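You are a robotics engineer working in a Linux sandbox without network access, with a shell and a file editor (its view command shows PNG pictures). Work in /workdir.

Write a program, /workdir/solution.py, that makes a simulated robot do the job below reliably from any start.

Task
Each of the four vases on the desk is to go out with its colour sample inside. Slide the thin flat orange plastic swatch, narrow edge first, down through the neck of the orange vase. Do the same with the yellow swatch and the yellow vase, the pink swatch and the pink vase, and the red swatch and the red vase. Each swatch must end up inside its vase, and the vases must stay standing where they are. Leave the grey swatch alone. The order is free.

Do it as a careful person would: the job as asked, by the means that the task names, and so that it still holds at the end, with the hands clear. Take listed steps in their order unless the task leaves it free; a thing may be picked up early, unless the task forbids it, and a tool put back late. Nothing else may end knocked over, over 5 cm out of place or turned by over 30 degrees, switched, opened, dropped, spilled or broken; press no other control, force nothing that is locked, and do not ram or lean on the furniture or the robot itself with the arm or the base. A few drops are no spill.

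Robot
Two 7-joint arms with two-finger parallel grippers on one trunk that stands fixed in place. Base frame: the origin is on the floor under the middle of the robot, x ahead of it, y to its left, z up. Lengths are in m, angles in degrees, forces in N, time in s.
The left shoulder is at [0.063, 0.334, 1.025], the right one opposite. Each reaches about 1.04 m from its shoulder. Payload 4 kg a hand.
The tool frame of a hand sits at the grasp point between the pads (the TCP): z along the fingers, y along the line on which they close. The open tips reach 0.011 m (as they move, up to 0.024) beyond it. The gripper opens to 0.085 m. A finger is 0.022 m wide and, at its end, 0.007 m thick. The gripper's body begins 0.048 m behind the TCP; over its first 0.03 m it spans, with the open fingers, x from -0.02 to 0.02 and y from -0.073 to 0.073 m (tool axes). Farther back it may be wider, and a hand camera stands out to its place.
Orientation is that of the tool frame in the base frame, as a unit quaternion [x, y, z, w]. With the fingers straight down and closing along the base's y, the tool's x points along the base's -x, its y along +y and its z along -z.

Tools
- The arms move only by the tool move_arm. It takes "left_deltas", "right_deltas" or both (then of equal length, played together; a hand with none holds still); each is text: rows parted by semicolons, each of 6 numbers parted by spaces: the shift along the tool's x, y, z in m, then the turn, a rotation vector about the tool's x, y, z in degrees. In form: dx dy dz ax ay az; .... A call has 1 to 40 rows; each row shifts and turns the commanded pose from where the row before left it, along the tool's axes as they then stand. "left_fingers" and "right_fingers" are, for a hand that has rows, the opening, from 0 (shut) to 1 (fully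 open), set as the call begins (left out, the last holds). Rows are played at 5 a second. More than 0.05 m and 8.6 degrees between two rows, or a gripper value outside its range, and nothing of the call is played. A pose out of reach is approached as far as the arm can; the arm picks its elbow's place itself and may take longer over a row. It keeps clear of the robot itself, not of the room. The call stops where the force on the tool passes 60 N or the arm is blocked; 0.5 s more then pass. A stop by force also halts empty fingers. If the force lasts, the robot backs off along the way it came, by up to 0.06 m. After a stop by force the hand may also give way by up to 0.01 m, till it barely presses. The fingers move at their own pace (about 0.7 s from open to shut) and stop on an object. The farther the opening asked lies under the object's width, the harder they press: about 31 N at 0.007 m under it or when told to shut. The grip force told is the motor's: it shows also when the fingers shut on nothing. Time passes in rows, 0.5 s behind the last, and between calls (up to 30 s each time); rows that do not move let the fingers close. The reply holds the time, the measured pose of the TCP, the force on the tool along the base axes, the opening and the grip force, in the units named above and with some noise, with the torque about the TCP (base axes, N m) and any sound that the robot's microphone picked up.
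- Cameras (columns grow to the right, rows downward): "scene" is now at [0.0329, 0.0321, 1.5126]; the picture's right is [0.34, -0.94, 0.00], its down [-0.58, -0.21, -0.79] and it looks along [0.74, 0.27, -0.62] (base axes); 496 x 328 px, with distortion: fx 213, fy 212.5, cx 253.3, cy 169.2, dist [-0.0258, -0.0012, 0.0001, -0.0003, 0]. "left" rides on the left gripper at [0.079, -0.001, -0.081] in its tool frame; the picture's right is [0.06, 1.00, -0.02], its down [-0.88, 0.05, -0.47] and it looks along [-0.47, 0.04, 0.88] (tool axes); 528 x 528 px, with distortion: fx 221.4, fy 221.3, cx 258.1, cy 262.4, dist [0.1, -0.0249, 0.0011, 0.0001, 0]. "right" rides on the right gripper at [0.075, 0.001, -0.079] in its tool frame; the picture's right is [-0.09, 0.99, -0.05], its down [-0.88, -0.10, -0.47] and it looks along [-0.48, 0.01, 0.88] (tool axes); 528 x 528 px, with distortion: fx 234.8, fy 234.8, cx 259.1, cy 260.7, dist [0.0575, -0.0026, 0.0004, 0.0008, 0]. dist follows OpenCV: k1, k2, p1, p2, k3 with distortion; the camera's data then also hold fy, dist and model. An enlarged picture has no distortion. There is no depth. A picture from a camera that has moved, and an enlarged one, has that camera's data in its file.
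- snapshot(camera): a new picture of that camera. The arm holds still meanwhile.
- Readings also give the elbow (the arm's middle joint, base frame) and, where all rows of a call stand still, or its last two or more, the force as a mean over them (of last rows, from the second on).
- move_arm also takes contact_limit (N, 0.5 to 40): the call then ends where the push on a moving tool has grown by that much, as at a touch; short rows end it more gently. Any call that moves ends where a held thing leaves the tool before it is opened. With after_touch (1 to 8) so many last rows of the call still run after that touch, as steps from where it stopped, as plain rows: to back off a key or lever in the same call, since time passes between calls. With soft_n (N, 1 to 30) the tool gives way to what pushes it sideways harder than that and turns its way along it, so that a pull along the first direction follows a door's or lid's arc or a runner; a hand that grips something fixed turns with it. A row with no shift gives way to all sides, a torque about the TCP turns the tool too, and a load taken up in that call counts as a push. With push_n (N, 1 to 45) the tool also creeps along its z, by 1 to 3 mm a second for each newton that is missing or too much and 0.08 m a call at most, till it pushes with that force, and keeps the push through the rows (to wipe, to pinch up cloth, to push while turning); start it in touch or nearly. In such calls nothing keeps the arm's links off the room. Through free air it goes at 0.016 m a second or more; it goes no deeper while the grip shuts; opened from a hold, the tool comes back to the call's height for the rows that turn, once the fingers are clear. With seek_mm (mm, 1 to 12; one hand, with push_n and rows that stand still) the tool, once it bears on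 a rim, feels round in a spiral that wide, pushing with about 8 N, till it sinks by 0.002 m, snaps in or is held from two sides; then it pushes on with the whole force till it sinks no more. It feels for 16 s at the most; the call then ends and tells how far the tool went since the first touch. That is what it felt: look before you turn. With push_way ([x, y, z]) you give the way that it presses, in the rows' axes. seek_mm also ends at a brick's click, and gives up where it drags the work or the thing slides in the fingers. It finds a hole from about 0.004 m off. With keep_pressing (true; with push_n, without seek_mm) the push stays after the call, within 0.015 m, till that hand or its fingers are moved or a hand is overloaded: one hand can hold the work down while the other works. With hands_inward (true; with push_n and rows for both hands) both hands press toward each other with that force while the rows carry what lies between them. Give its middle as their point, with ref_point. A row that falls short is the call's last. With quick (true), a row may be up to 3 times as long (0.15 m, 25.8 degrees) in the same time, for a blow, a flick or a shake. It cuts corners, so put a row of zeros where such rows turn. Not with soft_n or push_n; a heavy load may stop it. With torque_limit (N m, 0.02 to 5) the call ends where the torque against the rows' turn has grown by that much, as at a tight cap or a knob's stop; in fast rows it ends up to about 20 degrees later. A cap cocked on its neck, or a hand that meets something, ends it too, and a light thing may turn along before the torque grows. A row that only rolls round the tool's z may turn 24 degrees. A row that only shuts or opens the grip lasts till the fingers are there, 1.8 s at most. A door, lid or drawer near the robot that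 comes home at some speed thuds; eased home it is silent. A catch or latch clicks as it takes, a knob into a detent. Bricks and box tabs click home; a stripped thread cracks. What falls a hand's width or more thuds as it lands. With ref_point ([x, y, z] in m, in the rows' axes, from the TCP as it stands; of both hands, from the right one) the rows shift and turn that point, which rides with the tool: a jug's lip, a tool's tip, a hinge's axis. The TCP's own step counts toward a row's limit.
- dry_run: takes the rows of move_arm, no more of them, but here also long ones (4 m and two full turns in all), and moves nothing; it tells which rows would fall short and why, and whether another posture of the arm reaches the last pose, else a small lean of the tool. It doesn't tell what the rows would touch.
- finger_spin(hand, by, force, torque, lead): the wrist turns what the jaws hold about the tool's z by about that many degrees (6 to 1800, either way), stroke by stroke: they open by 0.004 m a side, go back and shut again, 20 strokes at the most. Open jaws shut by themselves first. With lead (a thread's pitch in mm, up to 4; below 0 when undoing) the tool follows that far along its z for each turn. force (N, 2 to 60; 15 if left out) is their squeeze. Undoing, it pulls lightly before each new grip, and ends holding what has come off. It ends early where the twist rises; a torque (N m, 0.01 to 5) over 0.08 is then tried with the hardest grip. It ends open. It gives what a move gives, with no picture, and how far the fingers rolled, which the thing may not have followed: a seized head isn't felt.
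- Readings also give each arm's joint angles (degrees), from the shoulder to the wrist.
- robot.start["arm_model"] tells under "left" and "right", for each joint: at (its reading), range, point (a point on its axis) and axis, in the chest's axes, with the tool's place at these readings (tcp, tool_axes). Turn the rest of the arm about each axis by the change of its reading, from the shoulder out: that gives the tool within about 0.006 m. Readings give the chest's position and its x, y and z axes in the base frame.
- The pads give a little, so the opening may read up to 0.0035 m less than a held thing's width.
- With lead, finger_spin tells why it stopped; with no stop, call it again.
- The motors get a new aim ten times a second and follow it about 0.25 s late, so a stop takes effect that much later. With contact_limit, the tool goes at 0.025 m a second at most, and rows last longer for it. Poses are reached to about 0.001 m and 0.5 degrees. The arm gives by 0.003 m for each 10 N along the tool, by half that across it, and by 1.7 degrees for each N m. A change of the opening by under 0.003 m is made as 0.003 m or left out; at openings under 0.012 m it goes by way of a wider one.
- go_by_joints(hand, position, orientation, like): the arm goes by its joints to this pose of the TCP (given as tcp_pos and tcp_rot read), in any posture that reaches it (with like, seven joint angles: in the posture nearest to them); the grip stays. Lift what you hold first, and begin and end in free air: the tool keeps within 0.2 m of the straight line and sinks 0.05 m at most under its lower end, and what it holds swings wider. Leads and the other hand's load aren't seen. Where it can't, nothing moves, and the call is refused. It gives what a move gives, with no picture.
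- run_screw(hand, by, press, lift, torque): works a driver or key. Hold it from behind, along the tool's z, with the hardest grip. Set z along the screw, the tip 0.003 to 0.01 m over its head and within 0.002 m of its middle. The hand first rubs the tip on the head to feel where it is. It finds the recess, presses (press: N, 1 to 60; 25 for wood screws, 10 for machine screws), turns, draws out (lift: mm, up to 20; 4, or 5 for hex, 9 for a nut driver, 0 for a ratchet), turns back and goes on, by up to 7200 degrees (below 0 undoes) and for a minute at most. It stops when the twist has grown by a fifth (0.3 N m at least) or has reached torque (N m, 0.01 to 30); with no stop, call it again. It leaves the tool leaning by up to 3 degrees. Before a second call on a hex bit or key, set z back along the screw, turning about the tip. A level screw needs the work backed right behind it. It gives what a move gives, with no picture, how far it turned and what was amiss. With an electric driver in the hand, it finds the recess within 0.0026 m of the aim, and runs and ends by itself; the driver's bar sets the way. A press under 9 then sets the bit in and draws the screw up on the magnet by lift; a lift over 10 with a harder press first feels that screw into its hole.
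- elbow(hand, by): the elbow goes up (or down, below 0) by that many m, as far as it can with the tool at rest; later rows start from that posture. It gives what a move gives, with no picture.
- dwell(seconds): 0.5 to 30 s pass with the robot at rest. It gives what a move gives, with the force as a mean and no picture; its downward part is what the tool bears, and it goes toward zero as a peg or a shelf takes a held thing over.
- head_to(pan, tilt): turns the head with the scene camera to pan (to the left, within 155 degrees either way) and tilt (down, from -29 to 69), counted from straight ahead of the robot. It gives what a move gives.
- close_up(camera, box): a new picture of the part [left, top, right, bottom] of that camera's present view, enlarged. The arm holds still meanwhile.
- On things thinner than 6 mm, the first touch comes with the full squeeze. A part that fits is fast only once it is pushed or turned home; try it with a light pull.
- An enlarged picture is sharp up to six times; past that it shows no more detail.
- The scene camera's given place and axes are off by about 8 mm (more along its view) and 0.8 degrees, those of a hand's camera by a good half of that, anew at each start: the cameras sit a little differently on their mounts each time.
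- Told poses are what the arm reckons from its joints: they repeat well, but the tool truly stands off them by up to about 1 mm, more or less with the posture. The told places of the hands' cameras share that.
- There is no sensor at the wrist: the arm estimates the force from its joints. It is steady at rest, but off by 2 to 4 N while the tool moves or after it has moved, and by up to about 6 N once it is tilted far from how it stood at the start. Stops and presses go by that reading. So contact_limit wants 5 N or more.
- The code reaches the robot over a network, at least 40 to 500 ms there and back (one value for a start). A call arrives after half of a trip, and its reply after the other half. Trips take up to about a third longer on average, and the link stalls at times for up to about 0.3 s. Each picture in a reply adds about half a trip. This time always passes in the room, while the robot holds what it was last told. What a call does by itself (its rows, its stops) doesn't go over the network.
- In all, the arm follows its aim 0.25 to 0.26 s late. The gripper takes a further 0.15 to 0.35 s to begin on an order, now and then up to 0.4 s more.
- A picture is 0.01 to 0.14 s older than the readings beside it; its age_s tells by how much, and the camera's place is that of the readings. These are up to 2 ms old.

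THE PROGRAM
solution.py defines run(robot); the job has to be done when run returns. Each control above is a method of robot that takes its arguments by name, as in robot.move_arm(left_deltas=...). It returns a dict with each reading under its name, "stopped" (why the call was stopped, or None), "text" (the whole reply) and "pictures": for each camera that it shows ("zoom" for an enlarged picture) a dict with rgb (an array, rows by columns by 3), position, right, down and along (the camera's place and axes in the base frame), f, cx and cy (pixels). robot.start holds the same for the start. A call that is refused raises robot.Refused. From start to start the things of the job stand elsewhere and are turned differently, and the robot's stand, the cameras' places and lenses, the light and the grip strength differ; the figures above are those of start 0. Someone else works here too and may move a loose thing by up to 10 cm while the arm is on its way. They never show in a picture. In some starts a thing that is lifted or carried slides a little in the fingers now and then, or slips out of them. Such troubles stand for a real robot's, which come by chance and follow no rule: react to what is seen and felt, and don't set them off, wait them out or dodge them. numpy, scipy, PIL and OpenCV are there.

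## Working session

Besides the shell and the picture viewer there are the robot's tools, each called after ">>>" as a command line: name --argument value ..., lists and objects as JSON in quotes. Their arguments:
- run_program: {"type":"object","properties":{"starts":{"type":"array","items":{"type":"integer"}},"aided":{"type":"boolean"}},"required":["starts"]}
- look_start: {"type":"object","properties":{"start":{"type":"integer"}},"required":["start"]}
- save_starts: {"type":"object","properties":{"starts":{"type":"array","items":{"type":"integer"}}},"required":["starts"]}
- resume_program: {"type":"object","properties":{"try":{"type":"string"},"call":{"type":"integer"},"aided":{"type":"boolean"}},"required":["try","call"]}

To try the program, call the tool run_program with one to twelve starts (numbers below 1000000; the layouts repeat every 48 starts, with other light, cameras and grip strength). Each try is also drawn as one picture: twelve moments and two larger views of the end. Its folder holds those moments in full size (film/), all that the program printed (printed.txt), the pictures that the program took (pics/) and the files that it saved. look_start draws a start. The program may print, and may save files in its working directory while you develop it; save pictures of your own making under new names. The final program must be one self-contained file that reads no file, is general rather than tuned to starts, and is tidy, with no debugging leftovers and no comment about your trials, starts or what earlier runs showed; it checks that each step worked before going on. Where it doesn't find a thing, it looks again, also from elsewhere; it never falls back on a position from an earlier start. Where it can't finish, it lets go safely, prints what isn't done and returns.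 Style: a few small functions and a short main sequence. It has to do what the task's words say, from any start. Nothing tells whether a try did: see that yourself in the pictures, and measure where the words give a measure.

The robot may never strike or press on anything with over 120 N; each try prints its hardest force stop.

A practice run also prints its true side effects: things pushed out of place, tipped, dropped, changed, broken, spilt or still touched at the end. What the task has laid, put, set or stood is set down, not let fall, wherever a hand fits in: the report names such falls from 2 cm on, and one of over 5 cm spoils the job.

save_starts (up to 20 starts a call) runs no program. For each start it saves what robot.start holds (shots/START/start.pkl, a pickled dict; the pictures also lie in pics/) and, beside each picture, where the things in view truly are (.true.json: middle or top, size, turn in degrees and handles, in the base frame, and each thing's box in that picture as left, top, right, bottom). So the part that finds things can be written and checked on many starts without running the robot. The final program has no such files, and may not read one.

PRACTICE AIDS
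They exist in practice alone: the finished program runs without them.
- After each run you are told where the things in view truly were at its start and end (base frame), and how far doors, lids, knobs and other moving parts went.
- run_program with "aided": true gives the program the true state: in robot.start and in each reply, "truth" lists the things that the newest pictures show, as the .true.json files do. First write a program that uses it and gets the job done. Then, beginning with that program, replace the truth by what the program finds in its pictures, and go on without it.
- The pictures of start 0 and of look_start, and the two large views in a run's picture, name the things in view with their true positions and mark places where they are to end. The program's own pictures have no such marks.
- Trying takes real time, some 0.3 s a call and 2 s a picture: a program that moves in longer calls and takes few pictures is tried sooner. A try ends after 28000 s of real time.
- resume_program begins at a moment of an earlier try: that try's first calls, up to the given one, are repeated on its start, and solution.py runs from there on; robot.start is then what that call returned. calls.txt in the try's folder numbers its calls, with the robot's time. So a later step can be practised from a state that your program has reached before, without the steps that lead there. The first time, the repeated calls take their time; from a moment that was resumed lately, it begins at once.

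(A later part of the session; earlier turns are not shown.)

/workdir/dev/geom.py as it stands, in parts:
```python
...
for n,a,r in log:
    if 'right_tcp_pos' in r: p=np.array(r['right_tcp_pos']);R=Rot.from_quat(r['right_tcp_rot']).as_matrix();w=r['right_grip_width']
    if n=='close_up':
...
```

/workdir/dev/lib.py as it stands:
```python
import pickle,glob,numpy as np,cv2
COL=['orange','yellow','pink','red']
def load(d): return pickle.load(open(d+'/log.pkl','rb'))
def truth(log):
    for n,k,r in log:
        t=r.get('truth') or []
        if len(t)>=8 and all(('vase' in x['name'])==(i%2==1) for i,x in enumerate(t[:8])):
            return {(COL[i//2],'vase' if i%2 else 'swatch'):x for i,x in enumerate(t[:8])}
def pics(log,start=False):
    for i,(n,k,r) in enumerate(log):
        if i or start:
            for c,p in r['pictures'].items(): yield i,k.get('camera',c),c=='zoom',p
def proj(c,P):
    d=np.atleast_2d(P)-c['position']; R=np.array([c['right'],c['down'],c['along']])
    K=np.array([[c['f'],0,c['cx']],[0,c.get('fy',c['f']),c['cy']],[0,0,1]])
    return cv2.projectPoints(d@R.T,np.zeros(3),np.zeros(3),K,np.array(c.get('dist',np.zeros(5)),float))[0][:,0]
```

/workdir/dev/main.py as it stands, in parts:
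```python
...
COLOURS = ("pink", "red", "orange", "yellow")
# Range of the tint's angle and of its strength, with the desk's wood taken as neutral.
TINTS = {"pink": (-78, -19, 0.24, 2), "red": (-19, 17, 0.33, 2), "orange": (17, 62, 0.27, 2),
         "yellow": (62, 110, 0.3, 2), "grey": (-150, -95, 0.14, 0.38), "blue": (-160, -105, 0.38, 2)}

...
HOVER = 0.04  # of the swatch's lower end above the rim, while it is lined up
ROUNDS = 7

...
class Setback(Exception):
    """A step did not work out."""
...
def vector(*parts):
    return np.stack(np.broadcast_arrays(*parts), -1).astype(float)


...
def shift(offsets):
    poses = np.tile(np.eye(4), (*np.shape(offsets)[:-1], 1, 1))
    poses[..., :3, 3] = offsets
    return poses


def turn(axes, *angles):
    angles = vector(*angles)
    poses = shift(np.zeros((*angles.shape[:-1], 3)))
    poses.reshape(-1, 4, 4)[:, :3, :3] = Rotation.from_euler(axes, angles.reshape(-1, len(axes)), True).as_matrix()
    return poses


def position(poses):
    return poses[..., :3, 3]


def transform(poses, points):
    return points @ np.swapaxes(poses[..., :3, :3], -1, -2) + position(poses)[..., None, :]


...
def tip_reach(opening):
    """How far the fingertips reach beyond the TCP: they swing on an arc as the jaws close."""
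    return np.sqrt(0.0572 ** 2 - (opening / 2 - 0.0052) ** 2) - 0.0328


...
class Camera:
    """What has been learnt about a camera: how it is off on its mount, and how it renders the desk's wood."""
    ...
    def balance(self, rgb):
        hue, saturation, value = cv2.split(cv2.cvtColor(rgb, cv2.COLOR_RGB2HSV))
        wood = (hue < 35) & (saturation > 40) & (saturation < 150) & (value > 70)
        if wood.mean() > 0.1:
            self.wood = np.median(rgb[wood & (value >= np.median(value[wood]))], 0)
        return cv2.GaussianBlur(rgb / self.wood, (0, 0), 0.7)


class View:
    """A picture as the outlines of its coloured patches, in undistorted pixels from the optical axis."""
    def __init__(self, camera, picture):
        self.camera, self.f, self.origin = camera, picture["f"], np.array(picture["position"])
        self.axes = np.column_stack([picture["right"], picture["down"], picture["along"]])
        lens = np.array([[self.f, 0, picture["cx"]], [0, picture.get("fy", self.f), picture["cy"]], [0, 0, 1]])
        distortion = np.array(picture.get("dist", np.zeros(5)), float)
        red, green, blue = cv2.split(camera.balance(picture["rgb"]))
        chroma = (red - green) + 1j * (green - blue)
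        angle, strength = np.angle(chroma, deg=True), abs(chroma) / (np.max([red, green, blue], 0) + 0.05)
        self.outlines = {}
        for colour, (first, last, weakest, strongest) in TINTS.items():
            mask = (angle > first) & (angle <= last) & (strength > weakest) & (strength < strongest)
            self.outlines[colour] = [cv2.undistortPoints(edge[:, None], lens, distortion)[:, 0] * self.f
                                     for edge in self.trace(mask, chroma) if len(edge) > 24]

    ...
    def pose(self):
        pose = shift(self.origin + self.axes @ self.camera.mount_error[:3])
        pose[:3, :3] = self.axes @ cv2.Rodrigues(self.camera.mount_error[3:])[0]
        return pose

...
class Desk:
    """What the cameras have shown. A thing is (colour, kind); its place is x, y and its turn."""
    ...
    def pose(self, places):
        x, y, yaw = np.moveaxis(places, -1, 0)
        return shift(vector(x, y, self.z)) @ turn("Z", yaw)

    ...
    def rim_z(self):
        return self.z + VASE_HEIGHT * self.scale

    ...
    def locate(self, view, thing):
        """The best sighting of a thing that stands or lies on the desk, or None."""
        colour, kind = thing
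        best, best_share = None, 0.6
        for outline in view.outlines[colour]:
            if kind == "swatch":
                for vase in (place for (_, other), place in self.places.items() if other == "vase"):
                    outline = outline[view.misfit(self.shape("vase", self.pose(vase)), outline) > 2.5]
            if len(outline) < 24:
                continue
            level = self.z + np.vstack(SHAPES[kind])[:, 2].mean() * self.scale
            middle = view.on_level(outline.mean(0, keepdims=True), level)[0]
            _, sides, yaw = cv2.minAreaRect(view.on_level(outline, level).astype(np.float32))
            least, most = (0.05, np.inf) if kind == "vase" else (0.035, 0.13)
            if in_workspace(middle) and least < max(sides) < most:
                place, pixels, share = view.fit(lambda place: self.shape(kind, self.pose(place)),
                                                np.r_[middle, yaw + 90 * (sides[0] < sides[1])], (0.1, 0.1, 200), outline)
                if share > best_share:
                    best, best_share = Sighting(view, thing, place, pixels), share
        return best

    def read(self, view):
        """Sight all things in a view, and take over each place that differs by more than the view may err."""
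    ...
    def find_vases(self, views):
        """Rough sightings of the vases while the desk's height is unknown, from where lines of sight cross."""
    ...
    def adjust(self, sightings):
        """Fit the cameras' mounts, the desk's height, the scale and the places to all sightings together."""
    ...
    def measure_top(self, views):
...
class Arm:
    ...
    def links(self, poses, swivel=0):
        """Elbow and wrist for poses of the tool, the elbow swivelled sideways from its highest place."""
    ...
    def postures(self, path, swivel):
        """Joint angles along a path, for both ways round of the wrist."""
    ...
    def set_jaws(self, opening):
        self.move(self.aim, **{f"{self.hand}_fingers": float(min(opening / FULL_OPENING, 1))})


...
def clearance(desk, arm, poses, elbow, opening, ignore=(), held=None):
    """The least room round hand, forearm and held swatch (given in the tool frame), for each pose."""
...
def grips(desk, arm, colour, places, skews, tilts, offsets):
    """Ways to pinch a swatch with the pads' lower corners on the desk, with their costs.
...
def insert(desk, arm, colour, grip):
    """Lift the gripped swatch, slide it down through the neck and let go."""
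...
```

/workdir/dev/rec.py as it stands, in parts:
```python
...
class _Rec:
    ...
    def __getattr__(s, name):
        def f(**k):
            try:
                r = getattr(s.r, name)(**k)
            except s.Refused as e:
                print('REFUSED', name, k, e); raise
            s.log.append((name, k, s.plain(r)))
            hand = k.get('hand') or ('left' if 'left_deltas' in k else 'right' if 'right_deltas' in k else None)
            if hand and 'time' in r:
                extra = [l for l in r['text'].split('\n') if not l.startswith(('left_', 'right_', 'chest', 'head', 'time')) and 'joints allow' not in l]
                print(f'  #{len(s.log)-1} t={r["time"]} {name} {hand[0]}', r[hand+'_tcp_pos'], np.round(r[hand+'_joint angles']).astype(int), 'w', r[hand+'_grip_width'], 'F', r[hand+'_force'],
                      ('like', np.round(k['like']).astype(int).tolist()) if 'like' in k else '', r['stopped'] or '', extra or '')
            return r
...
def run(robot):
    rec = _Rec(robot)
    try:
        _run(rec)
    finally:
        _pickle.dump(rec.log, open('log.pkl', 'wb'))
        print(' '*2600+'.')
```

```bash
cd /workdir && cat > dev/t2.py <<'E'
import sys,time; sys.path.insert(0,'dev')
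from lib import *
import main as M
np.set_printoptions(suppress=True, linewidth=200)
for d in sorted(glob.glob('runs/00[78]*')):
    log=load(d); T=truth(log)
    cams={c:M.Camera() for c in ('scene','left','right')}
    out=[]
    for i,cam,zoom,p in pics(log):
        if (cam!='scene')!=zoom and i<9:
            r,g,b=cv2.split(cams[cam].balance(p['rgb']))
            ch=(r-g)+1j*(g-b); a=np.angle(ch,deg=True); mx=np.max([r,g,b],0); s=abs(ch)/(mx+.05)
            m=((a>-160)&(a<-105)&(s>.38)).astype(np.uint8)
            n,lab,st,_=cv2.connectedComponentsWithStats(m); k=1+st[1:,4].argmax()
            mm=cv2.erode((lab==k).astype(np.uint8),np.ones((9,9)))>0
            out.append(f"{cam[0]} a{np.percentile(a[mm],[2,50,98]).round().astype(int)} s{np.percentile(s[mm],[2,50,98]).round(2)} v{np.percentile(mx[mm],[2,50]).round(1)}")
    print(d[-7:],*out)
E
OMP_NUM_THREADS=1 python3 dev/t2.py
```

```text
start17 s a[-132 -131 -129] s[0.51 0.52 0.54] v[1.3 1.5] l a[-137 -135 -133] s[0.49 0.5  0.53] v[1.2 1.4] r a[-130 -129 -127] s[0.5  0.52 0.53] v[1.3 1.5]
_start0 s a[-132 -131 -129] s[0.53 0.54 0.56] v[1.4 1.5] l a[-134 -132 -130] s[0.49 0.51 0.55] v[1.2 1.4] r a[-139 -137 -135] s[0.49 0.5  0.55] v[1.2 1.4]
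start10 s a[-135 -135 -131] s[0.51 0.52 0.54] v[1.4 1.5] l a[-134 -132 -128] s[0.51 0.52 0.55] v[1.4 1.6] r a[-137 -136 -132] s[0.47 0.49 0.52] v[1.3 1.4]
start12 s a[-140 -139 -137] s[0.46 0.47 0.49] v[1.2 1.3] l a[-139 -138 -136] s[0.48 0.49 0.51] v[1.2 1.3] r a[-135 -134 -132] s[0.45 0.47 0.49] v[1.2 1.3]
start13 s a[-135 -134 -132] s[0.51 0.52 0.56] v[1.2 1.5] l a[-131 -129 -127] s[0.53 0.54 0.58] v[1.3 1.6] r a[-131 -129 -127] s[0.54 0.55 0.59] v[1.3 1.6]
start14 s a[-129 -128 -127] s[0.53 0.54 0.57] v[1.5 1.7] l a[-129 -128 -125] s[0.52 0.53 0.55] v[1.5 1.6] r a[-139 -138 -135] s[0.45 0.47 0.51] v[1.2 1.4]
start18 s a[-137 -135 -133] s[0.51 0.52 0.54] v[1.2 1.4] l a[-134 -132 -130] s[0.49 0.5  0.53] v[1.3 1.4] r a[-138 -136 -133] s[0.47 0.48 0.5 ] v[1.1 1.2]
start20 s a[-131 -127 -122] s[0.49 0.51 0.56] v[1.4 1.6] l a[-134 -132 -130] s[0.48 0.49 0.52] v[1.2 1.4] r a[-133 -132 -130] s[0.46 0.48 0.51] v[1.3 1.4]
start22 s a[-137 -136 -132] s[0.52 0.53 0.55] v[1.4 1.5] l a[-133 -132 -128] s[0.47 0.48 0.51] v[1.2 1.3] r a[-137 -135 -132] s[0.52 0.54 0.56] v[1.4 1.5]
start24 s a[-136 -135 -133] s[0.47 0.48 0.51] v[1.3 1.5] l a[-131 -129 -127] s[0.51 0.53 0.56] v[1.5 1.7] r a[-137 -135 -132] s[0.49 0.51 0.55] v[1.4 1.5]
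start28 s a[-129 -128 -119] s[0.45 0.53 0.58] v[0.6 1.5] l a[-130 -127 -125] s[0.52 0.53 0.58] v[1.2 1.5] r a[-136 -134 -132] s[0.47 0.49 0.52] v[1.2 1.3]
_start3 s a[-130 -129 -127] s[0.53 0.54 0.58] v[1.4 1.6] l a[-128 -126 -124] s[0.51 0.52 0.56] v[1.4 1.6] r a[-134 -133 -130] s[0.52 0.53 0.58] v[1.3 1.5]
_start8 s a[-121 -119 -118] s[0.54 0.55 0.58] v[1.4 1.6] l a[-130 -129 -126] s[0.54 0.55 0.59] v[1.4 1.6] r a[-122 -121 -119] s[0.53 0.54 0.58] v[1.4 1.5]
```

```bash
cd /workdir && python3 - <<'E'
import re
s=open('dev/main.py').read()
s=s.replace('''# Range of the tint's angle and of its strength, with the desk's wood taken as neutral.
TINTS = {"pink": (-78, -19, 0.24, 2), "red": (-19, 17, 0.33, 2), "orange": (17, 62, 0.27, 2),
         "yellow": (62, 110, 0.3, 2), "grey": (-150, -95, 0.14, 0.38), "blue": (-160, -105, 0.38, 2)}''',
'''# Range of the tint's angle and of its strength, and least brightness, with the desk's wood taken as white.
TINTS = {"pink": (-78, -19, 0.24, 2, 0), "red": (-19, 17, 0.33, 2, 0), "orange": (17, 62, 0.27, 2, 0),
         "yellow": (62, 110, 0.3, 2, 0), "grey": (-150, -95, 0.14, 0.38, 0.4), "blue": (-160, -105, 0.38, 2, 0.8)}''')
s=s.replace('''        angle, strength = np.angle(chroma, deg=True), abs(chroma) / (np.max([red, green, blue], 0) + 0.05)
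        self.outlines = {}
        for colour, (first, last, weakest, strongest) in TINTS.items():
            mask = (angle > first) & (angle <= last) & (strength > weakest) & (strength < strongest)
''','''        brightness = np.max([red, green, blue], 0) + 0.05
        angle, strength = np.angle(chroma, deg=True), abs(chroma) / brightness
        self.outlines = {}
        for colour, (first, last, weakest, strongest, darkest) in TINTS.items():
            mask = (first < angle) & (angle <= last) & (weakest < strength) & (strength < strongest) & (darkest < brightness)
''')
s=s.replace("best, best_share = None, 0.6\n","best, best_share = None, 0.8 if colour == \"grey\" else 0.6\n")
open('dev/main.py','w').write(s)
E
OMP_NUM_THREADS=1 python3 dev/calib.py
```

```text
start17 8 [4, 9, 8, 5, 4, 4, 3, 4, 4] z [-20.7  -9.7   1. ] rim 0.5 sc [0.996 0.996] xy [-0.3  0.3] [1.2 0.8] yaw 0.3 grey [0.85 0.11] [0.32 0.55] 5 8
_start0 8 [4, 9, 5, 5, 5, 5, 4, 5, 4] z [22.7 -5.  -1.3] rim -2.3 sc [0.994 1.   ] xy [0.3 0.5] [2.1 3.3] yaw 0.5 grey [0.85 0.2 ] [0.37 0.61] 4 5
start10 8 [4, 9, 8, 8, 4, 4, 5, 5, 6] z [23.5 12.4  1. ] rim 0.3 sc [0.988 0.994] xy [ 0.1 -0.6] [1.  0.8] yaw 0.7 grey [0.83 0.  ] [0.56 0.31] 4 13
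start12 8 [4, 9, 9, 8, 5, 5, 5, 5, 4] z [-2.8  6.7  1.3] rim 0.4 sc [0.981 0.992] xy [0.4 0.9] [1.  3.4] yaw 1.5 grey [ 0.89 -0.04] [0.54 0.31] 4 10
start13 8 [4, 7, 9, 7, 5, 5, 5, 5, 6] z [9.1 4.  2. ] rim 1.7 sc [1.005 0.998] xy [ 1.  -0.5] [2.5 1.8] yaw 0.3 grey [ 0.86 -0.02] [0.57 0.35] 4 11
start14 8 [4, 7, 5, 5, 5, 5, 4, 5, 4] z [-6.9 -5.4  1.5] rim 0.5 sc [0.995 0.994] xy [-0.3  0.6] [1.8 1.1] yaw 0.6 grey [0.85 0.13] [0.36 0.64] 6 9
start18 8 [4, 8, 8, 6, 5, 5, 5, 5, 6] z [6.3 1.7 2. ] rim 0.8 sc [0.97 0.99] xy [ 0.5 -0.2] [1.6 0.8] yaw 0.6 grey [ 0.9  -0.03] [0.57 0.33] 6 10
start20 8 [4, 8, 8, 4, 5, 5, 5, 5, 5] z [-3.8 -1.4  0.3] rim 0.7 sc [0.991 1.003] xy [-0.8 -0.3] [1.5 1.5] yaw 0.3 grey [0.84 0.1 ] [0.34 0.56] 3 5
start22 8 [4, 8, 4, 6, 6, 3, 5, 5, 6] z [20.2  5.8 -0.3] rim -1.0 sc [0.987 0.995] xy [ 0.  -0.8] [3.6 1.9] yaw 0.6 grey [0.87 0.16] [0.33 0.57] 4 10
start24 8 [4, 4, 7, 4, 5, 5, 4, 5, 6] z [-5.8  2.2  1.2] rim 1.1 sc [1.    0.999] xy [0.6 0.6] [4.9 2.7] yaw 0.6 grey [ 0.82 -0.08] [0.64 0.37] 6 8
start28 8 [4, 7, 6, 5, 4, 4, 4, 4, 5] z [-28.5  -8.3   1.7] rim -0.1 sc [1.004 0.994] xy [-0.2 -0.7] [1.7 1.6] yaw 0.4 grey [ 0.88 -0.02] [0.66 0.39] 4 10
_start3 8 [4, 7, 5, 5, 5, 3, 4, 5, 5] z [ -6. -10.  -1.] rim -0.5 sc [1.005 1.004] xy [ 0.9 -0.1] [2.7 2. ] yaw 0.5 grey [0.91 0.12] [0.36 0.62] 4 7
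_start8 8 [4, 6, 9, 6, 5, 5, 4, 5, 4] z [-1.5  7.9  1. ] rim 0.4 sc [0.991 0.996] xy [-1.2  0.1] [2.1 1.3] yaw 1.2 grey [ 0.88 -0.01] [0.36 0.63] 4 9
```

```bash
cd /workdir && cat > dev/mkdesks.py <<'E'
import sys,time; sys.path.insert(0,'dev')
from lib import *
import main as M
out={}
for d in sorted(glob.glob('runs/00[78]*')):
    log=load(d); desk=M.Desk(None)
    V=[M.View(desk.cameras[cam],p) for i,cam,zoom,p in pics(log) if (cam!='scene')!=zoom and i<21]
    S=desk.find_vases(V[:3]); desk.adjust(S)
    desk.adjust(sum([desk.read(v) for v in V],[])); desk.measure_top(V[1:3])
    st={k:v for k,v in log[0][2].items() if k not in('pictures','truth')}
    out[int(d.split('start')[1])]=dict(start=st,places=desk.places,z=desk.z,scale=desk.scale,mat=desk.mat)
pickle.dump(out,open('dev/desks.pkl','wb'))
E
OMP_NUM_THREADS=1 python3 dev/mkdesks.py; sed -n 1,40p dev/feas.py; python3 - <<'E'
import pickle,numpy as np
D=pickle.load(open('/workdir/dev/desks.pkl','rb'))
for k,d in D.items(): print(k,round(d['z'],3),round(d['scale'],2),d['mat'].round(2).tolist(), {a[0][0]+a[1][0]:p.round(2)[:2].tolist() for a,p in d['places'].items() if a[0] in('grey','red')})
E
```

```text
import sys,pickle,json; sys.path.insert(0,'dev')
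from kin import *
PH=np.array([0,.04,.11,.13]); PR=np.array([.025,.04,.0245,.029])
def vase_gap(P,r,V,z,sc):
    h=np.linspace(0,.13,14); rr=np.interp(h,PH,PR)*sc; h=h*sc+z
    rad=np.linalg.norm(P[:,None,:2]-V,axis=-1).min(1)
    return (np.hypot(np.maximum(rad[:,None]-rr,0),P[:,2:]-h).min(1)-r).min()
def best(k,c,yaw,V,z,sc,mode):
    L,W=.07*sc,.03*sc; out=(-1,None)
    if mode=='direct': C=[(yaw+e,t,-L/2+.01,W+.016) for e in (0,180) for t in range(15,56,5)]
    if mode=='width': C=[(yaw+e,t,s,W+.016) for e in (0,180) for t in range(-25,61,5) for s in (-L/2+.01,0,L/2-.01)]
    if mode=='length': C=[(yaw+e,t,0,min(.085,L+.014)) for e in (90,270) for t in range(-25,61,5)]
    for hd,t,s,w in C:
        R=tool_axes(hd,t); u=turn('Z',hd)[:,0]
        p=c+u*s-R@[-.011*np.sign(t),0,tip_z(w)]
        q,d=k.ik(p,R)
        if d>.730: continue
        B=hand_balls(w); P=B[:,:3]@R.T+p
        g=vase_gap(P,B[:,3],V,z,sc)
        if g>out[0]: out=(round(g,3),int(wrap(hd)),t)
    return out
if __name__=='__main__':
  rng=np.random.default_rng(0); st=[]
  for s in range(36):
    d=pickle.load(open(f'shots/{s}/start.pkl','rb'))
    t=json.load(open(f'shots/{s}/pics/000_scene.true.json'))['things']
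    K={h:Kin(d,h) for h in ('left','right')}
    if s<2:
        for h in K:
            p,R,e=K[h].fk(d[h+'_joint angles']); print(p-d[h+'_tcp_pos'],Rotation.from_matrix(R).as_quat(),K[h].upper,K[h].fore,K[h].hand,np.round(K[h].ik(p,R)[0]))
    v=[x for x in t if 'vase' in x['name']]; V=np.array([x['centre'][:2] for x in v]); z=v[0]['foot_top_z'][0]; sc=v[0]['size'][2]/.13
    for x in t:
        if 'swatch' in x['name']:
            c=np.array([*x['centre'][:2],x['foot_top_z'][0]]); k=K['left' if c[1]>0.05 else 'right']
            b=best(k,c,x['yaw'],V,z,sc,'direct')
            if b[0]<.01: print(s,c,x['yaw'],b,best(k,c,x['yaw'],V,z,sc,'width'),best(k,c,x['yaw'],V,z,sc,'length'))
            for pert in (0,1):
              for i in range(4):
                a=rng.uniform(0,6.28); c2=c+pert*rng.uniform(.03,.1)*np.array([np.cos(a),np.sin(a),0]); y=rng.uniform(0,180)
                if np.linalg.norm(V-c2[:2],axis=1).min()<.065*sc: continue
17 0.69 0.9 [[0.7599999904632568, 0.5199999809265137], [0.7900000214576721, -0.029999999329447746], [1.1100000143051147, -0.009999999776482582], [1.0800000429153442, 0.5400000214576721]] {'rv': [0.68, 0.38], 'rs': [0.81, 0.42], 'gs': [0.85, 0.11]}
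0 0.796 1.06 [[0.7099999785423279, 0.6499999761581421], [0.7900000214576721, 0.05000000074505806], [1.149999976158142, 0.09000000357627869], [1.0800000429153442, 0.699999988079071]] {'rv': [0.64, 0.49], 'rs': [0.78, 0.56], 'gs': [0.85, 0.2]}
10 0.693 0.87 [[0.7599999904632568, -0.12999999523162842], [1.0700000524520874, -0.15000000596046448], [1.1100000143051147, 0.4000000059604645], [0.800000011920929, 0.41999998688697815]] {'rv': [0.74, 0.33], 'rs': [0.83, 0.37], 'gs': [0.83, 0.0]}
12 0.693 0.89 [[0.8199999928474426, -0.17000000178813934], [1.1299999952316284, -0.1899999976158142], [1.159999966621399, 0.3499999940395355], [0.8500000238418579, 0.3700000047683716]] {'rv': [0.78, 0.3], 'rs': [0.89, 0.35], 'gs': [0.89, -0.04]}
13 0.727 0.94 [[0.7799999713897705, -0.1599999964237213], [1.1299999952316284, -0.1599999964237213], [1.1399999856948853, 0.4099999964237213], [0.7900000214576721, 0.4099999964237213]] {'rv': [0.69, 0.26], 'rs': [0.84, 0.31], 'gs': [0.86, -0.02]}
14 0.813 1.14 [[0.7599999904632568, 0.6100000143051147], [0.7900000214576721, -0.029999999329447746], [1.149999976158142, -0.009999999776482582], [1.1200000047683716, 0.6200000047683716]] {'rv': [0.7, 0.49], 'rs': [0.81, 0.5], 'gs': [0.85, 0.13]}
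18 0.692 0.88 [[0.8100000023841858, -0.17000000178813934], [1.1399999856948853, -0.20000000298023224], [1.190000057220459, 0.36000001430511475], [0.8700000047683716, 0.38999998569488525]] {'rv': [0.78, 0.27], 'rs': [0.9, 0.28], 'gs': [0.9, -0.03]}
20 0.708 0.96 [[0.7400000095367432, 0.5199999809265137], [0.7599999904632568, -0.03999999910593033], [1.1100000143051147, -0.019999999552965164], [1.0800000429153442, 0.5299999713897705]] {'rv': [0.67, 0.39], 'rs': [0.79, 0.42], 'gs': [0.84, 0.1]}
22 0.742 1.0 [[0.7599999904632568, 0.5799999833106995], [0.8199999928474426, 0.009999999776482582], [1.149999976158142, 0.05000000074505806], [1.090000033378601, 0.6200000047683716]] {'rv': [0.69, 0.45], 'rs': [0.82, 0.49], 'gs': [0.87, 0.16]}
24 0.808 1.11 [[0.7300000190734863, -0.23000000417232513], [1.100000023841858, -0.27000001072883606], [1.1699999570846558, 0.3700000047683716], [0.8100000023841858, 0.4099999964237213]] {'rv': [0.69, 0.31], 'gs': [0.82, -0.08], 'rs': [0.84, 0.37]}
28 0.825 1.0 [[0.7900000214576721, -0.18000000715255737], [1.1699999570846558, -0.20999999344348907], [1.2200000286102295, 0.44999998807907104], [0.8299999833106995, 0.47999998927116394]] {'rv': [0.76, 0.31], 'rs': [0.89, 0.38], 'gs': [0.88, -0.02]}
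3 0.77 1.0 [[0.8100000023841858, 0.5799999833106995], [0.8399999737739563, -0.03999999910593033], [1.2000000476837158, -0.029999999329447746], [1.1699999570846558, 0.6000000238418579]] {'rv': [0.75, 0.44], 'gs': [0.91, 0.12], 'rs': [0.87, 0.47]}
8 0.775 0.96 [[0.7900000214576721, 0.46000000834465027], [0.800000011920929, -0.17000000178813934], [1.159999966621399, -0.1599999964237213], [1.149999976158142, 0.4699999988079071]] {'rv': [0.73, 0.32], 'gs': [0.88, -0.01], 'rs': [0.84, 0.36]}
```

```bash
cd /workdir && cat > dev/mock.py <<'E'
"""Kinematic mock: checks logic and planning with perfect sight."""
import sys,time,pickle,copy; sys.path.insert(0,'dev')
import numpy as np, main as M
from scipy.spatial.transform import Rotation as Ro
np.set_printoptions(suppress=True, linewidth=200, precision=3)
class Refused(Exception): pass
class Robot:
    Refused=Refused
    def __init__(s,d,rng,pmove=0,pslip=0,verbose=False):
        s.d=d; s.start=dict(d['start']); s.places=copy.deepcopy(d['places']); s.rng=rng; s.pmove=pmove; s.pslip=pslip; s.v=verbose
        s.st={k:v for k,v in s.start.items()}; s.st['stopped']=None
        s.arms={h:M.Arm(s,h) for h in('left','right')}
        s.pose={h:a.pose() for h,a in s.arms.items()}
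        s.held=None; s.inside=set(); s.t=0; s.events=[]; s.minroom=1; s.grips=[]
        s.desk=M.Desk(None); s.desk.z=d['z']; s.desk.scale=d['scale']; s.desk.places=s.places
    def disturb(s):
        if s.rng.random()<s.pmove:
            keys=[k for k in s.places if k[0] not in s.inside]; k=keys[s.rng.integers(len(keys))]
            for _ in range(30):
                a=s.rng.uniform(0,6.28); p=s.places[k]+np.r_[s.rng.uniform(.03,.1)*np.array([np.cos(a),np.sin(a)]),s.rng.uniform(-30,30)]
                if all(np.linalg.norm(p[:2]-o[:2])>.085*s.d['scale'] for kk,o in s.places.items() if kk!=k) and p[0]<.97 and p[0]>.55: s.places[k]=p; s.events.append('mv'); break
    def reply(s,h,q=None):
        a=s.arms[h]; P=s.pose[h]
        if q is None:
            q0=np.array(s.st[h+'_joint angles'])
            q=min((j[0] for sw in(0,-25,25) for j in a.postures(P[None],sw)),key=lambda j:abs(j-q0).max())
        s.st.update({h+'_tcp_pos':M.position(P).tolist(),h+'_tcp_rot':Ro.from_matrix(P[:3,:3]).as_quat().tolist(),h+'_joint angles':list(q)})
        return dict(s.st)
    def head_to(s,**k): return dict(s.st)
    def dwell(s,seconds): s.t+=seconds; return dict(s.st)
    def slip(s,h):
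        if s.held and s.held[0]==h and s.rng.random()<s.pslip:
            s.events.append('slip'); s.release(h); s.st[h+'_finger_force']=0; s.st[h+'_grip_width']-=.009
    def go_by_joints(s,hand,position,orientation,like):
        P=M.shift(position); P[:3,:3]=Ro.from_quat(orientation).as_matrix()
        s.t+=1+abs(np.array(like)-s.st[hand+'_joint angles']).max()/40
        s.pose[hand]=P; s.st['stopped']=None; s.disturb(); s.slip(hand)
        if s.v: print('   swing',hand,np.array(position),np.round(like))
        return s.reply(hand,like)
    def release(s,h):
        _,c,H=s.held; s.held=None; W=s.pose[h]@H
        low=M.position(W@M.shift([.035*s.d['scale'],0,0]))
        if W[2,0]<-.9 and np.linalg.norm(low[:2]-s.places[c,'vase'][:2])<.008: s.inside.add(c); s.events.append('in')
        else:
            s.places[c,'swatch']=np.r_[M.position(W)[:2],np.degrees(np.arctan2(W[1,0],W[0,0]))]
            if M.position(W)[2]>s.d['z']+.02:
                s.events.append('FALL')
                while any(np.linalg.norm(s.places[c,'swatch'][:2]-o[:2])<.07*s.d['scale'] for k,o in s.places.items() if k[1]=='vase'): s.places[c,'swatch']+=s.rng.normal(0,1,3)*[.01,.01,50]
    def move_arm(s,contact_limit=None,**k):
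        h='left' if 'left_deltas' in k else 'right'; a=s.arms[h]; s.st['stopped']=None
        if h+'_fingers' in k:
            w=k[h+'_fingers']*.085; assert 0<=w<=.0851
            if s.held and s.held[0]==h and w>s.st[h+'_grip_width']: s.release(h)
            s.st[h+'_finger_force']=0; old=s.st[h+'_grip_width']; s.st[h+'_grip_width']=w
            for (c,kind),p in list(s.places.items()):
                H=np.linalg.inv(s.pose[h])@s.desk.pose(p)
                if kind=='swatch' and np.linalg.norm(M.position(H))<.05 and w<old-.005 and M.position(s.pose[h])[2]<s.d['z']+.032:
                    s.held=(h,c,H); s.st[h+'_finger_force']=30; s.st[h+'_grip_width']=w+.009; del s.places[c,kind]
                    s.grips.append(int(round(np.degrees(np.arcsin(min(1,abs(H[1,0])))))))
        rows=[np.array(r.split(),float) for r in k[h+'_deltas'].split(';')]; assert len(rows)<=40
        for r in rows:
            assert np.linalg.norm(r[:3])<=.05 and np.linalg.norm(r[3:])<=8.6,r
            D=M.shift(r[:3]); D[:3,:3]=Ro.from_rotvec(r[3:],True).as_matrix(); P=s.pose[h]@D; s.t+=.2
            if np.linalg.norm(a.links(P)[1]-a.shoulder)>a.upper+a.fore+.0005: s.events.append('REACH'); break
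            w=s.st[h+'_grip_width']; low=M.transform(P,M.vector([-.011,.011],0,M.tip_reach(w)))[:,2].min()
            s.pose[h]=P
            ign=[t for t in s.places if t[1]=='swatch' or (t[0] in s.inside or (s.held and t[0]==s.held[1])) and M.position(P)[2]>s.desk.rim_z()]
            s.minroom=min(s.minroom,M.clearance(s.desk,a,P,a.links(P)[0],w,ign))
            if low<s.d['z']-.0002:
                if not contact_limit: s.events.append('HIT')
                s.pose[h]=M.shift([0,0,s.d['z']-low])@P; s.st['stopped']='contact'; break
        s.t+=.7
        if len(rows)>3 and not contact_limit: s.slip(h)
        if s.v: print('   move',h,M.position(s.pose[h]),len(rows),k.get(h+'_fingers',''),s.st['stopped'] or '')
        return s.reply(h)
class V:
    def __init__(s,name,cam): s.name=name; s.camera=cam; s.origin=np.zeros(3)
Base=M.Desk
class Desk(Base):
    def view(s,name,*a,**k): s.robot.t+=.8; return V(name,s.cameras[name])
    def read(s,view):
        out=[]
        for k,p in s.robot.places.items():
            if view.name=='scene' and k[1]=='swatch': continue
            if view.name!='scene':
                P=s.robot.pose[view.name]
                if np.linalg.norm(M.position(P)[:2]-p[:2])>.12+1.2*(M.position(P)[2]-s.z): continue
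            s.places[k]=p.copy(); out.append(M.Sighting(view,k,p.copy(),None))
        return out
    def find_vases(s,views): s.z=s.robot.d['z']; s.scale=s.robot.d['scale']; return s.read(views[0])
    def adjust(s,_): pass
    def measure_top(s,views):
        th=np.array([p[:2] for p in s.places.values()]); s.mat=s.robot.d['mat']; s.top=np.vstack([th,s.mat]); s.left_limit=th[:,1].max()+.2
def held_pose(desk,arm,view,colour,expected):
    if not arm.robot.held: raise M.Setback('not seen in fingers')
    H=arm.robot.held[2]
    return H if H[:3,0]@expected[:3,0]>0 else H@M.turn('Z',180)
def trial(d,seed,**k):
    M.Desk=Base; r=Robot(d,np.random.default_rng(seed),**k); M.Desk=Desk; M.held_pose=held_pose
    msgs=[]; M.print=lambda *a: (msgs.append(' '.join(map(str,a))), r.v and print(*a))
    t0=time.time(); M.run(r)
    return r,msgs,time.time()-t0
if __name__=='__main__':
    D=pickle.load(open('dev/desks.pkl','rb'))
    mode=sys.argv[1]; seeds=eval(sys.argv[2]); starts=eval(sys.argv[3]) if len(sys.argv)>3 else list(D); n=ok=0
    for seed in seeds:
        for s in starts:
            d=copy.deepcopy(D[s]); rng=np.random.default_rng(seed*100+s)
            if seed:
                for k in d['places']:
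                    if k[1]=='swatch': d['places'][k][2]=rng.uniform(0,180)
            r,msgs,cpu=trial(d,seed*100+s,pmove=.08*('m' in mode),pslip=.05*('s' in mode),verbose='v' in mode)
            n+=1; ok+=len(r.inside)==4
            if 'q' not in mode or len(r.inside)<4 or r.minroom<0 or {'HIT','REACH'}&set(r.events):
                print(seed,s,len(r.inside),'t',round(r.t),'cpu',round(cpu),'room',round(r.minroom*1e3),r.grips,' '.join(r.events),list(dict.fromkeys(msgs[:-1])),flush=True)
    print(ok,'of',n)
E
OMP_NUM_THREADS=1 python3 dev/mock.py - [0]
```

```text
0 17 4 t 247 cpu 1 room 5 [0, 0, 0, 0, 0] in in FALL in in ['orange: the swatch fell beside the vase']
0 0 3 t 406 cpu 7 room 5 [0, 0, 18, 0, 90, 0, 0, 0] FALL in FALL in FALL in ['pink: the swatch fell beside the vase', 'orange: the swatch fell beside the vase', "orange: the swatch can't be gripped where it lies"]
0 10 4 t 637 cpu 6 room 4 [0, 35, 0, 0, 0, 0, 18, 0, 35, 0, 0, 35, 0, 50, 0] FALL in in in FALL FALL FALL FALL in ['pink: the swatch fell beside the vase']
0 12 2 t 554 cpu 11 room 4 [90, 0, 0, 0, 0, 0, 0, 0, 0, 0, 0] in FALL FALL FALL FALL FALL FALL in ["red: the swatch can't be gripped where it lies", 'orange: the swatch fell beside the vase', 'yellow: the swatch fell beside the vase', "orange: the swatch can't be gripped where it lies"]
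0 13 3 t 232 cpu 1 room 4 [0, 0, 0, 0] in FALL in in ['red: the swatch fell beside the vase', "red: the swatch can't be gripped where it lies"]
0 14 3 t 368 cpu 4 room 5 [0, 0, 0, 18, 0, 0, 0] in in FALL FALL in ["red: the swatch can't be gripped where it lies", 'yellow: the swatch fell beside the vase']
0 18 3 t 474 cpu 5 room 4 [18, 0, 18, 0, 0, 0, 0, 0, 0, 0] FALL FALL in in FALL FALL in ['pink: the swatch fell beside the vase', 'red: the swatch fell beside the vase', "red: the swatch can't be gripped where it lies"]
0 20 4 t 242 cpu 2 room 29 [0, 0, 0, 0, 0] in in in in []
0 22 3 t 366 cpu 5 room 5 [0, 0, 0, 18, 0, 35, 18, 0] in in in FALL ['yellow: the swatch fell beside the vase', "yellow: the swatch can't be gripped where it lies"]
0 24 4 t 350 cpu 2 room 5 [0, 0, 0, 0, 0, 0, 0] FALL in FALL in in in ['pink: the swatch fell beside the vase', 'orange: the swatch fell beside the vase']
0 28 4 t 395 cpu 6 room 4 [90, 0, 35, 0, 90, 0, 0, 18, 0] in in in FALL in ['yellow: the swatch fell beside the vase']
0 3 4 t 350 cpu 2 room 5 [0, 35, 0, 0, 0, 0, 0] in in FALL in FALL in ['orange: the swatch fell beside the vase']
0 8 4 t 354 cpu 4 room 5 [0, 18, 0, 0, 90, 0, 18, 0] in in in FALL in ['yellow: the swatch fell beside the vase']
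7 of 13
```

```bash
cd /workdir && python3 - <<'E'
s=open('dev/mock.py').read()
s=s.replace("        low=M.position(W@M.shift(","        if W[2,0]>.5: W=W@M.turn('Z',180)\n        low=M.position(W@M.shift(")
open('dev/mock.py','w').write(s)
E
OMP_NUM_THREADS=1 python3 dev/mock.py - [0] & OMP_NUM_THREADS=1 python3 dev/mock.py q [1,2,3] > /tmp/o2; wait; cat /tmp/o2
```

```text
0 17 4 t 202 cpu 1 room 21 [0, 0, 0, 0] in in in in []
0 0 4 t 282 cpu 4 room 19 [0, 0, 18, 0, 90, 0] in in in in []
0 10 4 t 271 cpu 2 room 18 [0, 35, 0, 0, 0, 0] in in in in []
0 12 3 t 264 cpu 6 room 22 [90, 0, 0, 0, 0] in in in ["red: the swatch can't be gripped where it lies"]
0 13 4 t 205 cpu 1 room 27 [0, 0, 0, 0] in in in in []
0 14 3 t 271 cpu 4 room 6 [0, 0, 0, 18, 0] in in in ["red: the swatch can't be gripped where it lies"]
0 18 4 t 309 cpu 3 room 10 [18, 0, 18, 0, 0, 0, 0] in in in in []
0 20 4 t 242 cpu 1 room 29 [0, 0, 0, 0, 0] in in in in []
0 22 4 t 339 cpu 4 room 16 [0, 0, 0, 18, 0, 35, 18, 0] in in in in []
0 24 4 t 252 cpu 1 room 22 [0, 0, 0, 0, 0] in in in in []
0 28 4 t 317 cpu 5 room 14 [90, 0, 35, 0, 90, 0, 0] in in in in []
0 3 4 t 261 cpu 2 room 23 [0, 35, 0, 0, 0] in in in in []
0 8 4 t 277 cpu 3 room 19 [0, 18, 0, 0, 90, 0] in in in in []
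11 of 13
2 10 3 t 250 cpu 5 room 24 [0, 0, 90, 0] in in in ['red: the arm has no clear way']
2 12 3 t 302 cpu 6 room 23 [90, 0, 35, 0, 18, 0] in in in ["red: the swatch can't be gripped where it lies"]
2 14 3 t 268 cpu 4 room 25 [0, 0, 0, 18, 0] in in in ["red: the swatch can't be gripped where it lies"]
2 18 3 t 324 cpu 3 room 9 [0, 35, 18, 0, 18, 0] in in in ['red: the arm has no clear way']
3 12 3 t 297 cpu 6 room 24 [90, 0, 18, 0, 0, 0] in in in ["red: the swatch can't be gripped where it lies"]
3 14 3 t 207 cpu 2 room 15 [0, 0, 0] in in in ["red: the swatch can't be gripped where it lies"]
3 20 3 t 249 cpu 2 room 31 [90, 0, 0, 0] in in in ['red: the arm has no clear way']
32 of 39
```

```bash
cd /workdir && sed 's/^ROUNDS = 7/ROUNDS = 3/' dev/main.py | cat - dev/rec.py > solution.py
```

```text
(no output)
```

>>> run_program --starts '[0,10,13,18,22,28,3,8]' --aided true

```text
start 0: the program ran to its end; ended at 672 s after 439 calls; force stops 0; side effects: none; picture: runs/009_start0/film.png
truly, at the start (base frame, m): colour swatch middle [0.832, -0.062, 0.8], turned -54.0 degrees; printed vase middle [0.734, -0.258, 0.867], turned 18.0 degrees; colour swatch middle [0.859, -0.34, 0.8], turned 102.0 degrees; printed vase middle [0.589, 0.023, 0.867], turned -42.0 degrees; colour swatch middle [0.798, 0.435, 0.803], turned -67.0 degrees; printed vase middle [0.637, 0.306, 0.867], turned 133.0 degrees; printed vase middle [0.643, 0.488, 0.867], turned 107.0 degrees
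truly, at the end (base frame, m): colour swatch middle [0.832, -0.062, 0.8], turned -54.0 degrees; printed vase middle [0.734, -0.258, 0.867], turned 18.0 degrees; colour swatch middle [0.848, -0.336, 0.8], turned 50.0 degrees; printed vase middle [0.589, 0.023, 0.867], turned -42.0 degrees; colour swatch middle [0.772, 0.428, 0.803], turned -67.0 degrees; printed vase middle [0.637, 0.306, 0.867], turned 133.0 degrees; colour swatch middle [0.779, 0.577, 0.803], turned -179.0 degrees; printed vase middle [0.643, 0.488, 0.867], turned 107.0 degrees
truly, parts that move: upper file drawer slides from 0 (shut) to 359 (open) mm: 0 at the start, 0 to 0 on the way, 0 at the end
                                                                                                                                                                                                                                                                                                                                                                                                                                                                                                                                                                                                                                                                                                                                                                                                                                                                                                                                                                                                                                                                                                                                                                                                                                                                                                                                                                                                                                                                                                                                                                                                                                                                                                                                                                                   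                                                                                                                                                                                                                                                                                                                                                                                                                                                                                                                                                                                                                                                                                                                                                                                                               .

start 10: the program ran to its end; ended at 1057 s after 535 calls; force stops 0; side effects: none; picture: runs/009_start10/film.png
truly, at the start (base frame, m): colour swatch middle [0.784, -0.179, 0.694], turned 17.0 degrees; printed vase middle [0.677, -0.283, 0.749], turned -9.0 degrees; colour swatch middle [0.774, -0.306, 0.694], turned 1.0 degrees; printed vase middle [0.615, -0.094, 0.749], turned -141.0 degrees; colour swatch middle [0.842, 0.217, 0.697], turned 147.0 degrees; printed vase middle [0.675, 0.145, 0.749], turned 151.0 degrees; printed vase middle [0.737, 0.332, 0.749], turned -106.0 degrees
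truly, at the end (base frame, m): colour swatch middle [0.786, -0.18, 0.694], turned 18.0 degrees; printed vase middle [0.677, -0.283, 0.749], turned -9.0 degrees; colour swatch middle [0.833, -0.276, 0.694], turned -24.0 degrees; printed vase middle [0.615, -0.094, 0.749], turned -141.0 degrees; colour swatch middle [0.843, 0.217, 0.697], turned 148.0 degrees; printed vase middle [0.675, 0.145, 0.749], turned 151.0 degrees; colour swatch middle [0.853, 0.37, 0.697], turned -133.0 degrees; printed vase middle [0.737, 0.332, 0.749], turned -106.0 degrees
                                                                                                                                                                                                                                                                                                                                                                                                                                                                                                                                                                                                                                                                                                                                                                                                                                                                                                                                                                                                                                                                                                                                                                                                                                                                                                                                                                                                                                                                                                                                                                                                                                                                                                                                                                                                                                                                                                               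                                                                                                                                                                                                                                                                                                                                                                                                                                                                                                                                                                                                                                                                                   .

start 13: the program ran to its end; ended at 555 s after 343 calls; force stops 0; side effects: none; picture: runs/009_start13/film.png
truly, at the start (base frame, m): colour swatch middle [0.817, -0.265, 0.728], turned 3.0 degrees; printed vase middle [0.631, -0.377, 0.787], turned -174.0 degrees; colour swatch middle [0.773, -0.497, 0.728], turned -149.0 degrees; printed vase middle [0.598, -0.133, 0.787], turned -82.0 degrees; colour swatch middle [0.852, 0.231, 0.731], turned 12.0 degrees; printed vase middle [0.688, 0.106, 0.787], turned -161.0 degrees; colour swatch middle [0.838, 0.311, 0.731], turned -5.0 degrees; printed vase middle [0.695, 0.259, 0.787], turned 98.0 degrees
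truly, at the end (base frame, m): colour swatch middle [0.818, -0.267, 0.728], turned 5.0 degrees; printed vase middle [0.631, -0.377, 0.787], turned -174.0 degrees; colour swatch middle [0.599, -0.128, 0.754], turned 76.0 degrees; printed vase middle [0.598, -0.132, 0.787], turned -82.0 degrees; colour swatch middle [0.852, 0.227, 0.731], turned 32.0 degrees; printed vase middle [0.688, 0.106, 0.787], turned -161.0 degrees; colour swatch middle [0.586, 0.366, 0.728], turned -144.0 degrees; printed vase middle [0.695, 0.259, 0.787], turned 98.0 degrees
truly, parts that move: upper file drawer slides from 0 (shut) to 329 (open) mm: 0 at the start, 0 to 0 on the way, 0 at the end; filament printer start button slides from 0 (shut) to 5 (open) mm: -0 at the start, -0 to -0 on the way, -0 at the end; filament printer door turns from 0 (shut) to 100 (open) degrees: 0 at the start, 0 to 0 on the way, 0 at the end; printer job dial turns from 0 (shut) to 150 (open) degrees: 0 at the start, 0 to 0 on the way, 0 at the end
                                                                                                                                                                                                                                                                                                                                                                                                                                                                                                                                                                                                                                                                                                                                                                                                                                                                                                                                                                                                                                                                                                                                                                                                                                                                                                                                                                                                                        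                                                                                                                                                                                                                                                                                                                                                                                                                                                                                                                                                                                                                                                                                                                                                                                                                                                                                                                                                                                                                                                                                                                                                                          .

start 18: the program ran to its end; ended at 605 s after 414 calls; force stops 0; side effects: none; picture: runs/009_start18/film.png
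truly, at the start (base frame, m): colour swatch middle [0.837, -0.253, 0.692], turned 7.0 degrees; printed vase middle [0.749, -0.342, 0.747], turned 173.0 degrees; colour swatch middle [0.837, -0.374, 0.692], turned 14.0 degrees; printed vase middle [0.761, -0.131, 0.747], turned -134.0 degrees; colour swatch middle [0.9, 0.183, 0.695], turned -35.0 degrees; printed vase middle [0.751, 0.106, 0.747], turned -95.0 degrees; printed vase middle [0.783, 0.267, 0.747], turned -115.0 degrees
truly, at the end (base frame, m): colour swatch middle [0.837, -0.253, 0.692], turned 7.0 degrees; printed vase middle [0.749, -0.342, 0.747], turned 173.0 degrees; colour swatch middle [0.892, -0.348, 0.692], turned 25.0 degrees; printed vase middle [0.761, -0.131, 0.747], turned -134.0 degrees; colour swatch middle [0.897, 0.149, 0.695], turned -24.0 degrees; printed vase middle [0.751, 0.106, 0.747], turned -95.0 degrees; colour swatch middle [0.925, 0.265, 0.695], turned 1.0 degrees; printed vase middle [0.783, 0.267, 0.747], turned -115.0 degrees
truly, parts that move: filament printer door turns from 0 (shut) to 100 (open) degrees: 0 at the start, 0 to 0 on the way, 0 at the end
                                                                                                                                                                                                                                                                                                                                                                                                                                                                                                                                                                                                                                                                                                                                                                                                                                                                                                                                                                                                                                                                                                                                                                                                                                                         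                                                                                                                                                                                                                                                                                                                                                                                                                                                                                                                                                                                                                                                                                                                                                                                                                                                                                                                                                                                                                                                                                                                                                                                                                                                                                                                                         .

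start 22: the program ran to its end; ended at 672 s after 463 calls; force stops 0; side effects: none; picture: runs/009_start22/film.png
truly, at the start (base frame, m): colour swatch middle [0.86, -0.079, 0.744], turned 12.0 degrees; printed vase middle [0.752, -0.16, 0.807], turned -9.0 degrees; printed vase middle [0.665, 0.026, 0.807], turned -149.0 degrees; colour swatch middle [0.829, 0.428, 0.747], turned 72.0 degrees; printed vase middle [0.708, 0.298, 0.807], turned 3.0 degrees; colour swatch middle [0.812, 0.492, 0.747], turned 14.0 degrees; printed vase middle [0.689, 0.448, 0.807], turned 21.0 degrees
truly, at the end (base frame, m): colour swatch middle [0.857, -0.022, 0.744], turned 26.0 degrees; printed vase middle [0.752, -0.16, 0.807], turned -9.0 degrees; colour swatch middle [0.891, -0.148, 0.744], turned -24.0 degrees; printed vase middle [0.665, 0.026, 0.807], turned -149.0 degrees; colour swatch middle [0.861, 0.431, 0.747], turned 50.0 degrees; printed vase middle [0.708, 0.298, 0.807], turned 3.0 degrees; colour swatch middle [0.812, 0.52, 0.747], turned 2.0 degrees; printed vase middle [0.689, 0.448, 0.807], turned 21.0 degrees
                                                                                                                                                                                                                                                                                                                                                                                                                                                                                                                                                                                                                                                                                                                                                                                                                                                                                                                                                                                                                                                                                                                                                                                                                                                                    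                                                                                                                                                                                                                                                                                                                                                                                                                                                                                                                                                                                                                                                                                                                                                                                                                                                                                                                                                                                                                                                                                                                                                                                                                                                                                                                              .

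start 28: the program ran to its end; ended at 806 s after 540 calls; force stops 0; side effects: none; picture: runs/009_start28/film.png
truly, at the start (base frame, m): colour swatch middle [0.824, -0.262, 0.826], turned 88.0 degrees; printed vase middle [0.71, -0.425, 0.889], turned -136.0 degrees; colour swatch middle [0.835, -0.404, 0.826], turned -17.0 degrees; printed vase middle [0.656, -0.148, 0.889], turned 67.0 degrees; colour swatch middle [0.872, 0.164, 0.829], turned 104.0 degrees; printed vase middle [0.644, 0.131, 0.889], turned 79.0 degrees; colour swatch middle [0.891, 0.376, 0.829], turned 72.0 degrees; printed vase middle [0.761, 0.31, 0.889], turned -99.0 degrees
truly, at the end (base frame, m): colour swatch middle [0.826, -0.261, 0.826], turned 51.0 degrees; printed vase middle [0.71, -0.425, 0.889], turned -136.0 degrees; colour swatch middle [0.819, -0.344, 0.826], turned 0.0 degrees; printed vase middle [0.656, -0.148, 0.889], turned 67.0 degrees; colour swatch middle [0.738, 0.016, 0.826], turned 131.0 degrees; printed vase middle [0.644, 0.131, 0.889], turned 79.0 degrees; colour swatch middle [0.89, 0.438, 0.829], turned 14.0 degrees; printed vase middle [0.761, 0.31, 0.889], turned -99.0 degrees
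                                                                                                                                                                                                                                                                                                                                                                                                                                                                                                                                                                                                                                                                                                                                                                                                                                                                                                                                                                                                                                                                                                                                                                                                                                                                                                                                                                                                                                                                                                                                                                                                                                                                                                                                                                                                                                                                                                                                                                                                                                                                                                                                                                                                                                                                                                                                                                                                                                                                                                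                                                                                                  .

start 3: the program ran to its end; ended at 713 s after 464 calls; force stops 0; side effects: none; picture: runs/009_start3/film.png
truly, at the start (base frame, m): colour swatch middle [0.847, -0.093, 0.773], turned 139.0 degrees; printed vase middle [0.735, -0.238, 0.836], turned -119.0 degrees; colour swatch middle [0.869, -0.29, 0.773], turned 60.0 degrees; printed vase middle [0.625, -0.031, 0.836], turned 48.0 degrees; colour swatch middle [0.882, 0.373, 0.776], turned 12.0 degrees; printed vase middle [0.745, 0.269, 0.836], turned -16.0 degrees; printed vase middle [0.748, 0.44, 0.836], turned -16.0 degrees
truly, at the end (base frame, m): colour swatch middle [0.837, -0.1, 0.773], turned 141.0 degrees; printed vase middle [0.735, -0.238, 0.836], turned -119.0 degrees; colour swatch middle [0.834, -0.289, 0.773], turned 41.0 degrees; printed vase middle [0.625, -0.031, 0.836], turned 48.0 degrees; colour swatch middle [0.872, 0.375, 0.776], turned 10.0 degrees; printed vase middle [0.745, 0.269, 0.836], turned -16.0 degrees; colour swatch middle [0.866, 0.518, 0.776], turned -6.0 degrees; printed vase middle [0.748, 0.44, 0.836], turned -16.0 degrees
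                                                                                                                                                                                                                                                                                                                                                                                                                                                                                                                                                                                                                                                                                                                                                                                                                                                                                                                                                                                                                                                                                                                                                                                                                                                                                                                                                                                                                                                                                                                                                                                                                                                                                                                                                                                                                                                                                                                                                                                                                                                                                                                                                                                                                                                                                                                                                                                                                                                                                                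                                                                                                  .

start 8: the program ran to its end; ended at 591 s after 311 calls; force stops 0; side effects: none; picture: runs/009_start8/film.png
truly, at the start (base frame, m): colour swatch middle [0.857, -0.309, 0.777], turned 11.0 degrees; printed vase middle [0.681, -0.403, 0.837], turned 143.0 degrees; colour swatch middle [0.813, -0.406, 0.777], turned -101.0 degrees; printed vase middle [0.64, -0.163, 0.837], turned -87.0 degrees; colour swatch middle [0.844, 0.167, 0.779], turned 40.0 degrees; printed vase middle [0.638, 0.148, 0.837], turned -26.0 degrees; printed vase middle [0.733, 0.319, 0.837], turned -15.0 degrees
truly, at the end (base frame, m): printed vase middle [0.682, -0.404, 0.837], turned 143.0 degrees; printed vase middle [0.638, -0.164, 0.837], turned -87.0 degrees; colour swatch middle [0.837, 0.173, 0.779], turned 42.0 degrees; printed vase middle [0.638, 0.148, 0.837], turned -26.0 degrees; colour swatch middle [0.841, 0.363, 0.779], turned -103.0 degrees; printed vase middle [0.733, 0.319, 0.837], turned -15.0 degrees
                                                                                                                                                                                                                                                                                                                                                                                                                                                                                                                                                                                                                                                                                                                                                                                                                                                                                                                                                                                                                                                                                                                                                                                                                                                                                     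                                                                                                                                                                                                                                                                                                                                                                                                                                                                                                                                                                                                                                                                                                                                                                                                                                                                                                                                                                                                                                                                                                                                                                                                                                                                                                             .
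```

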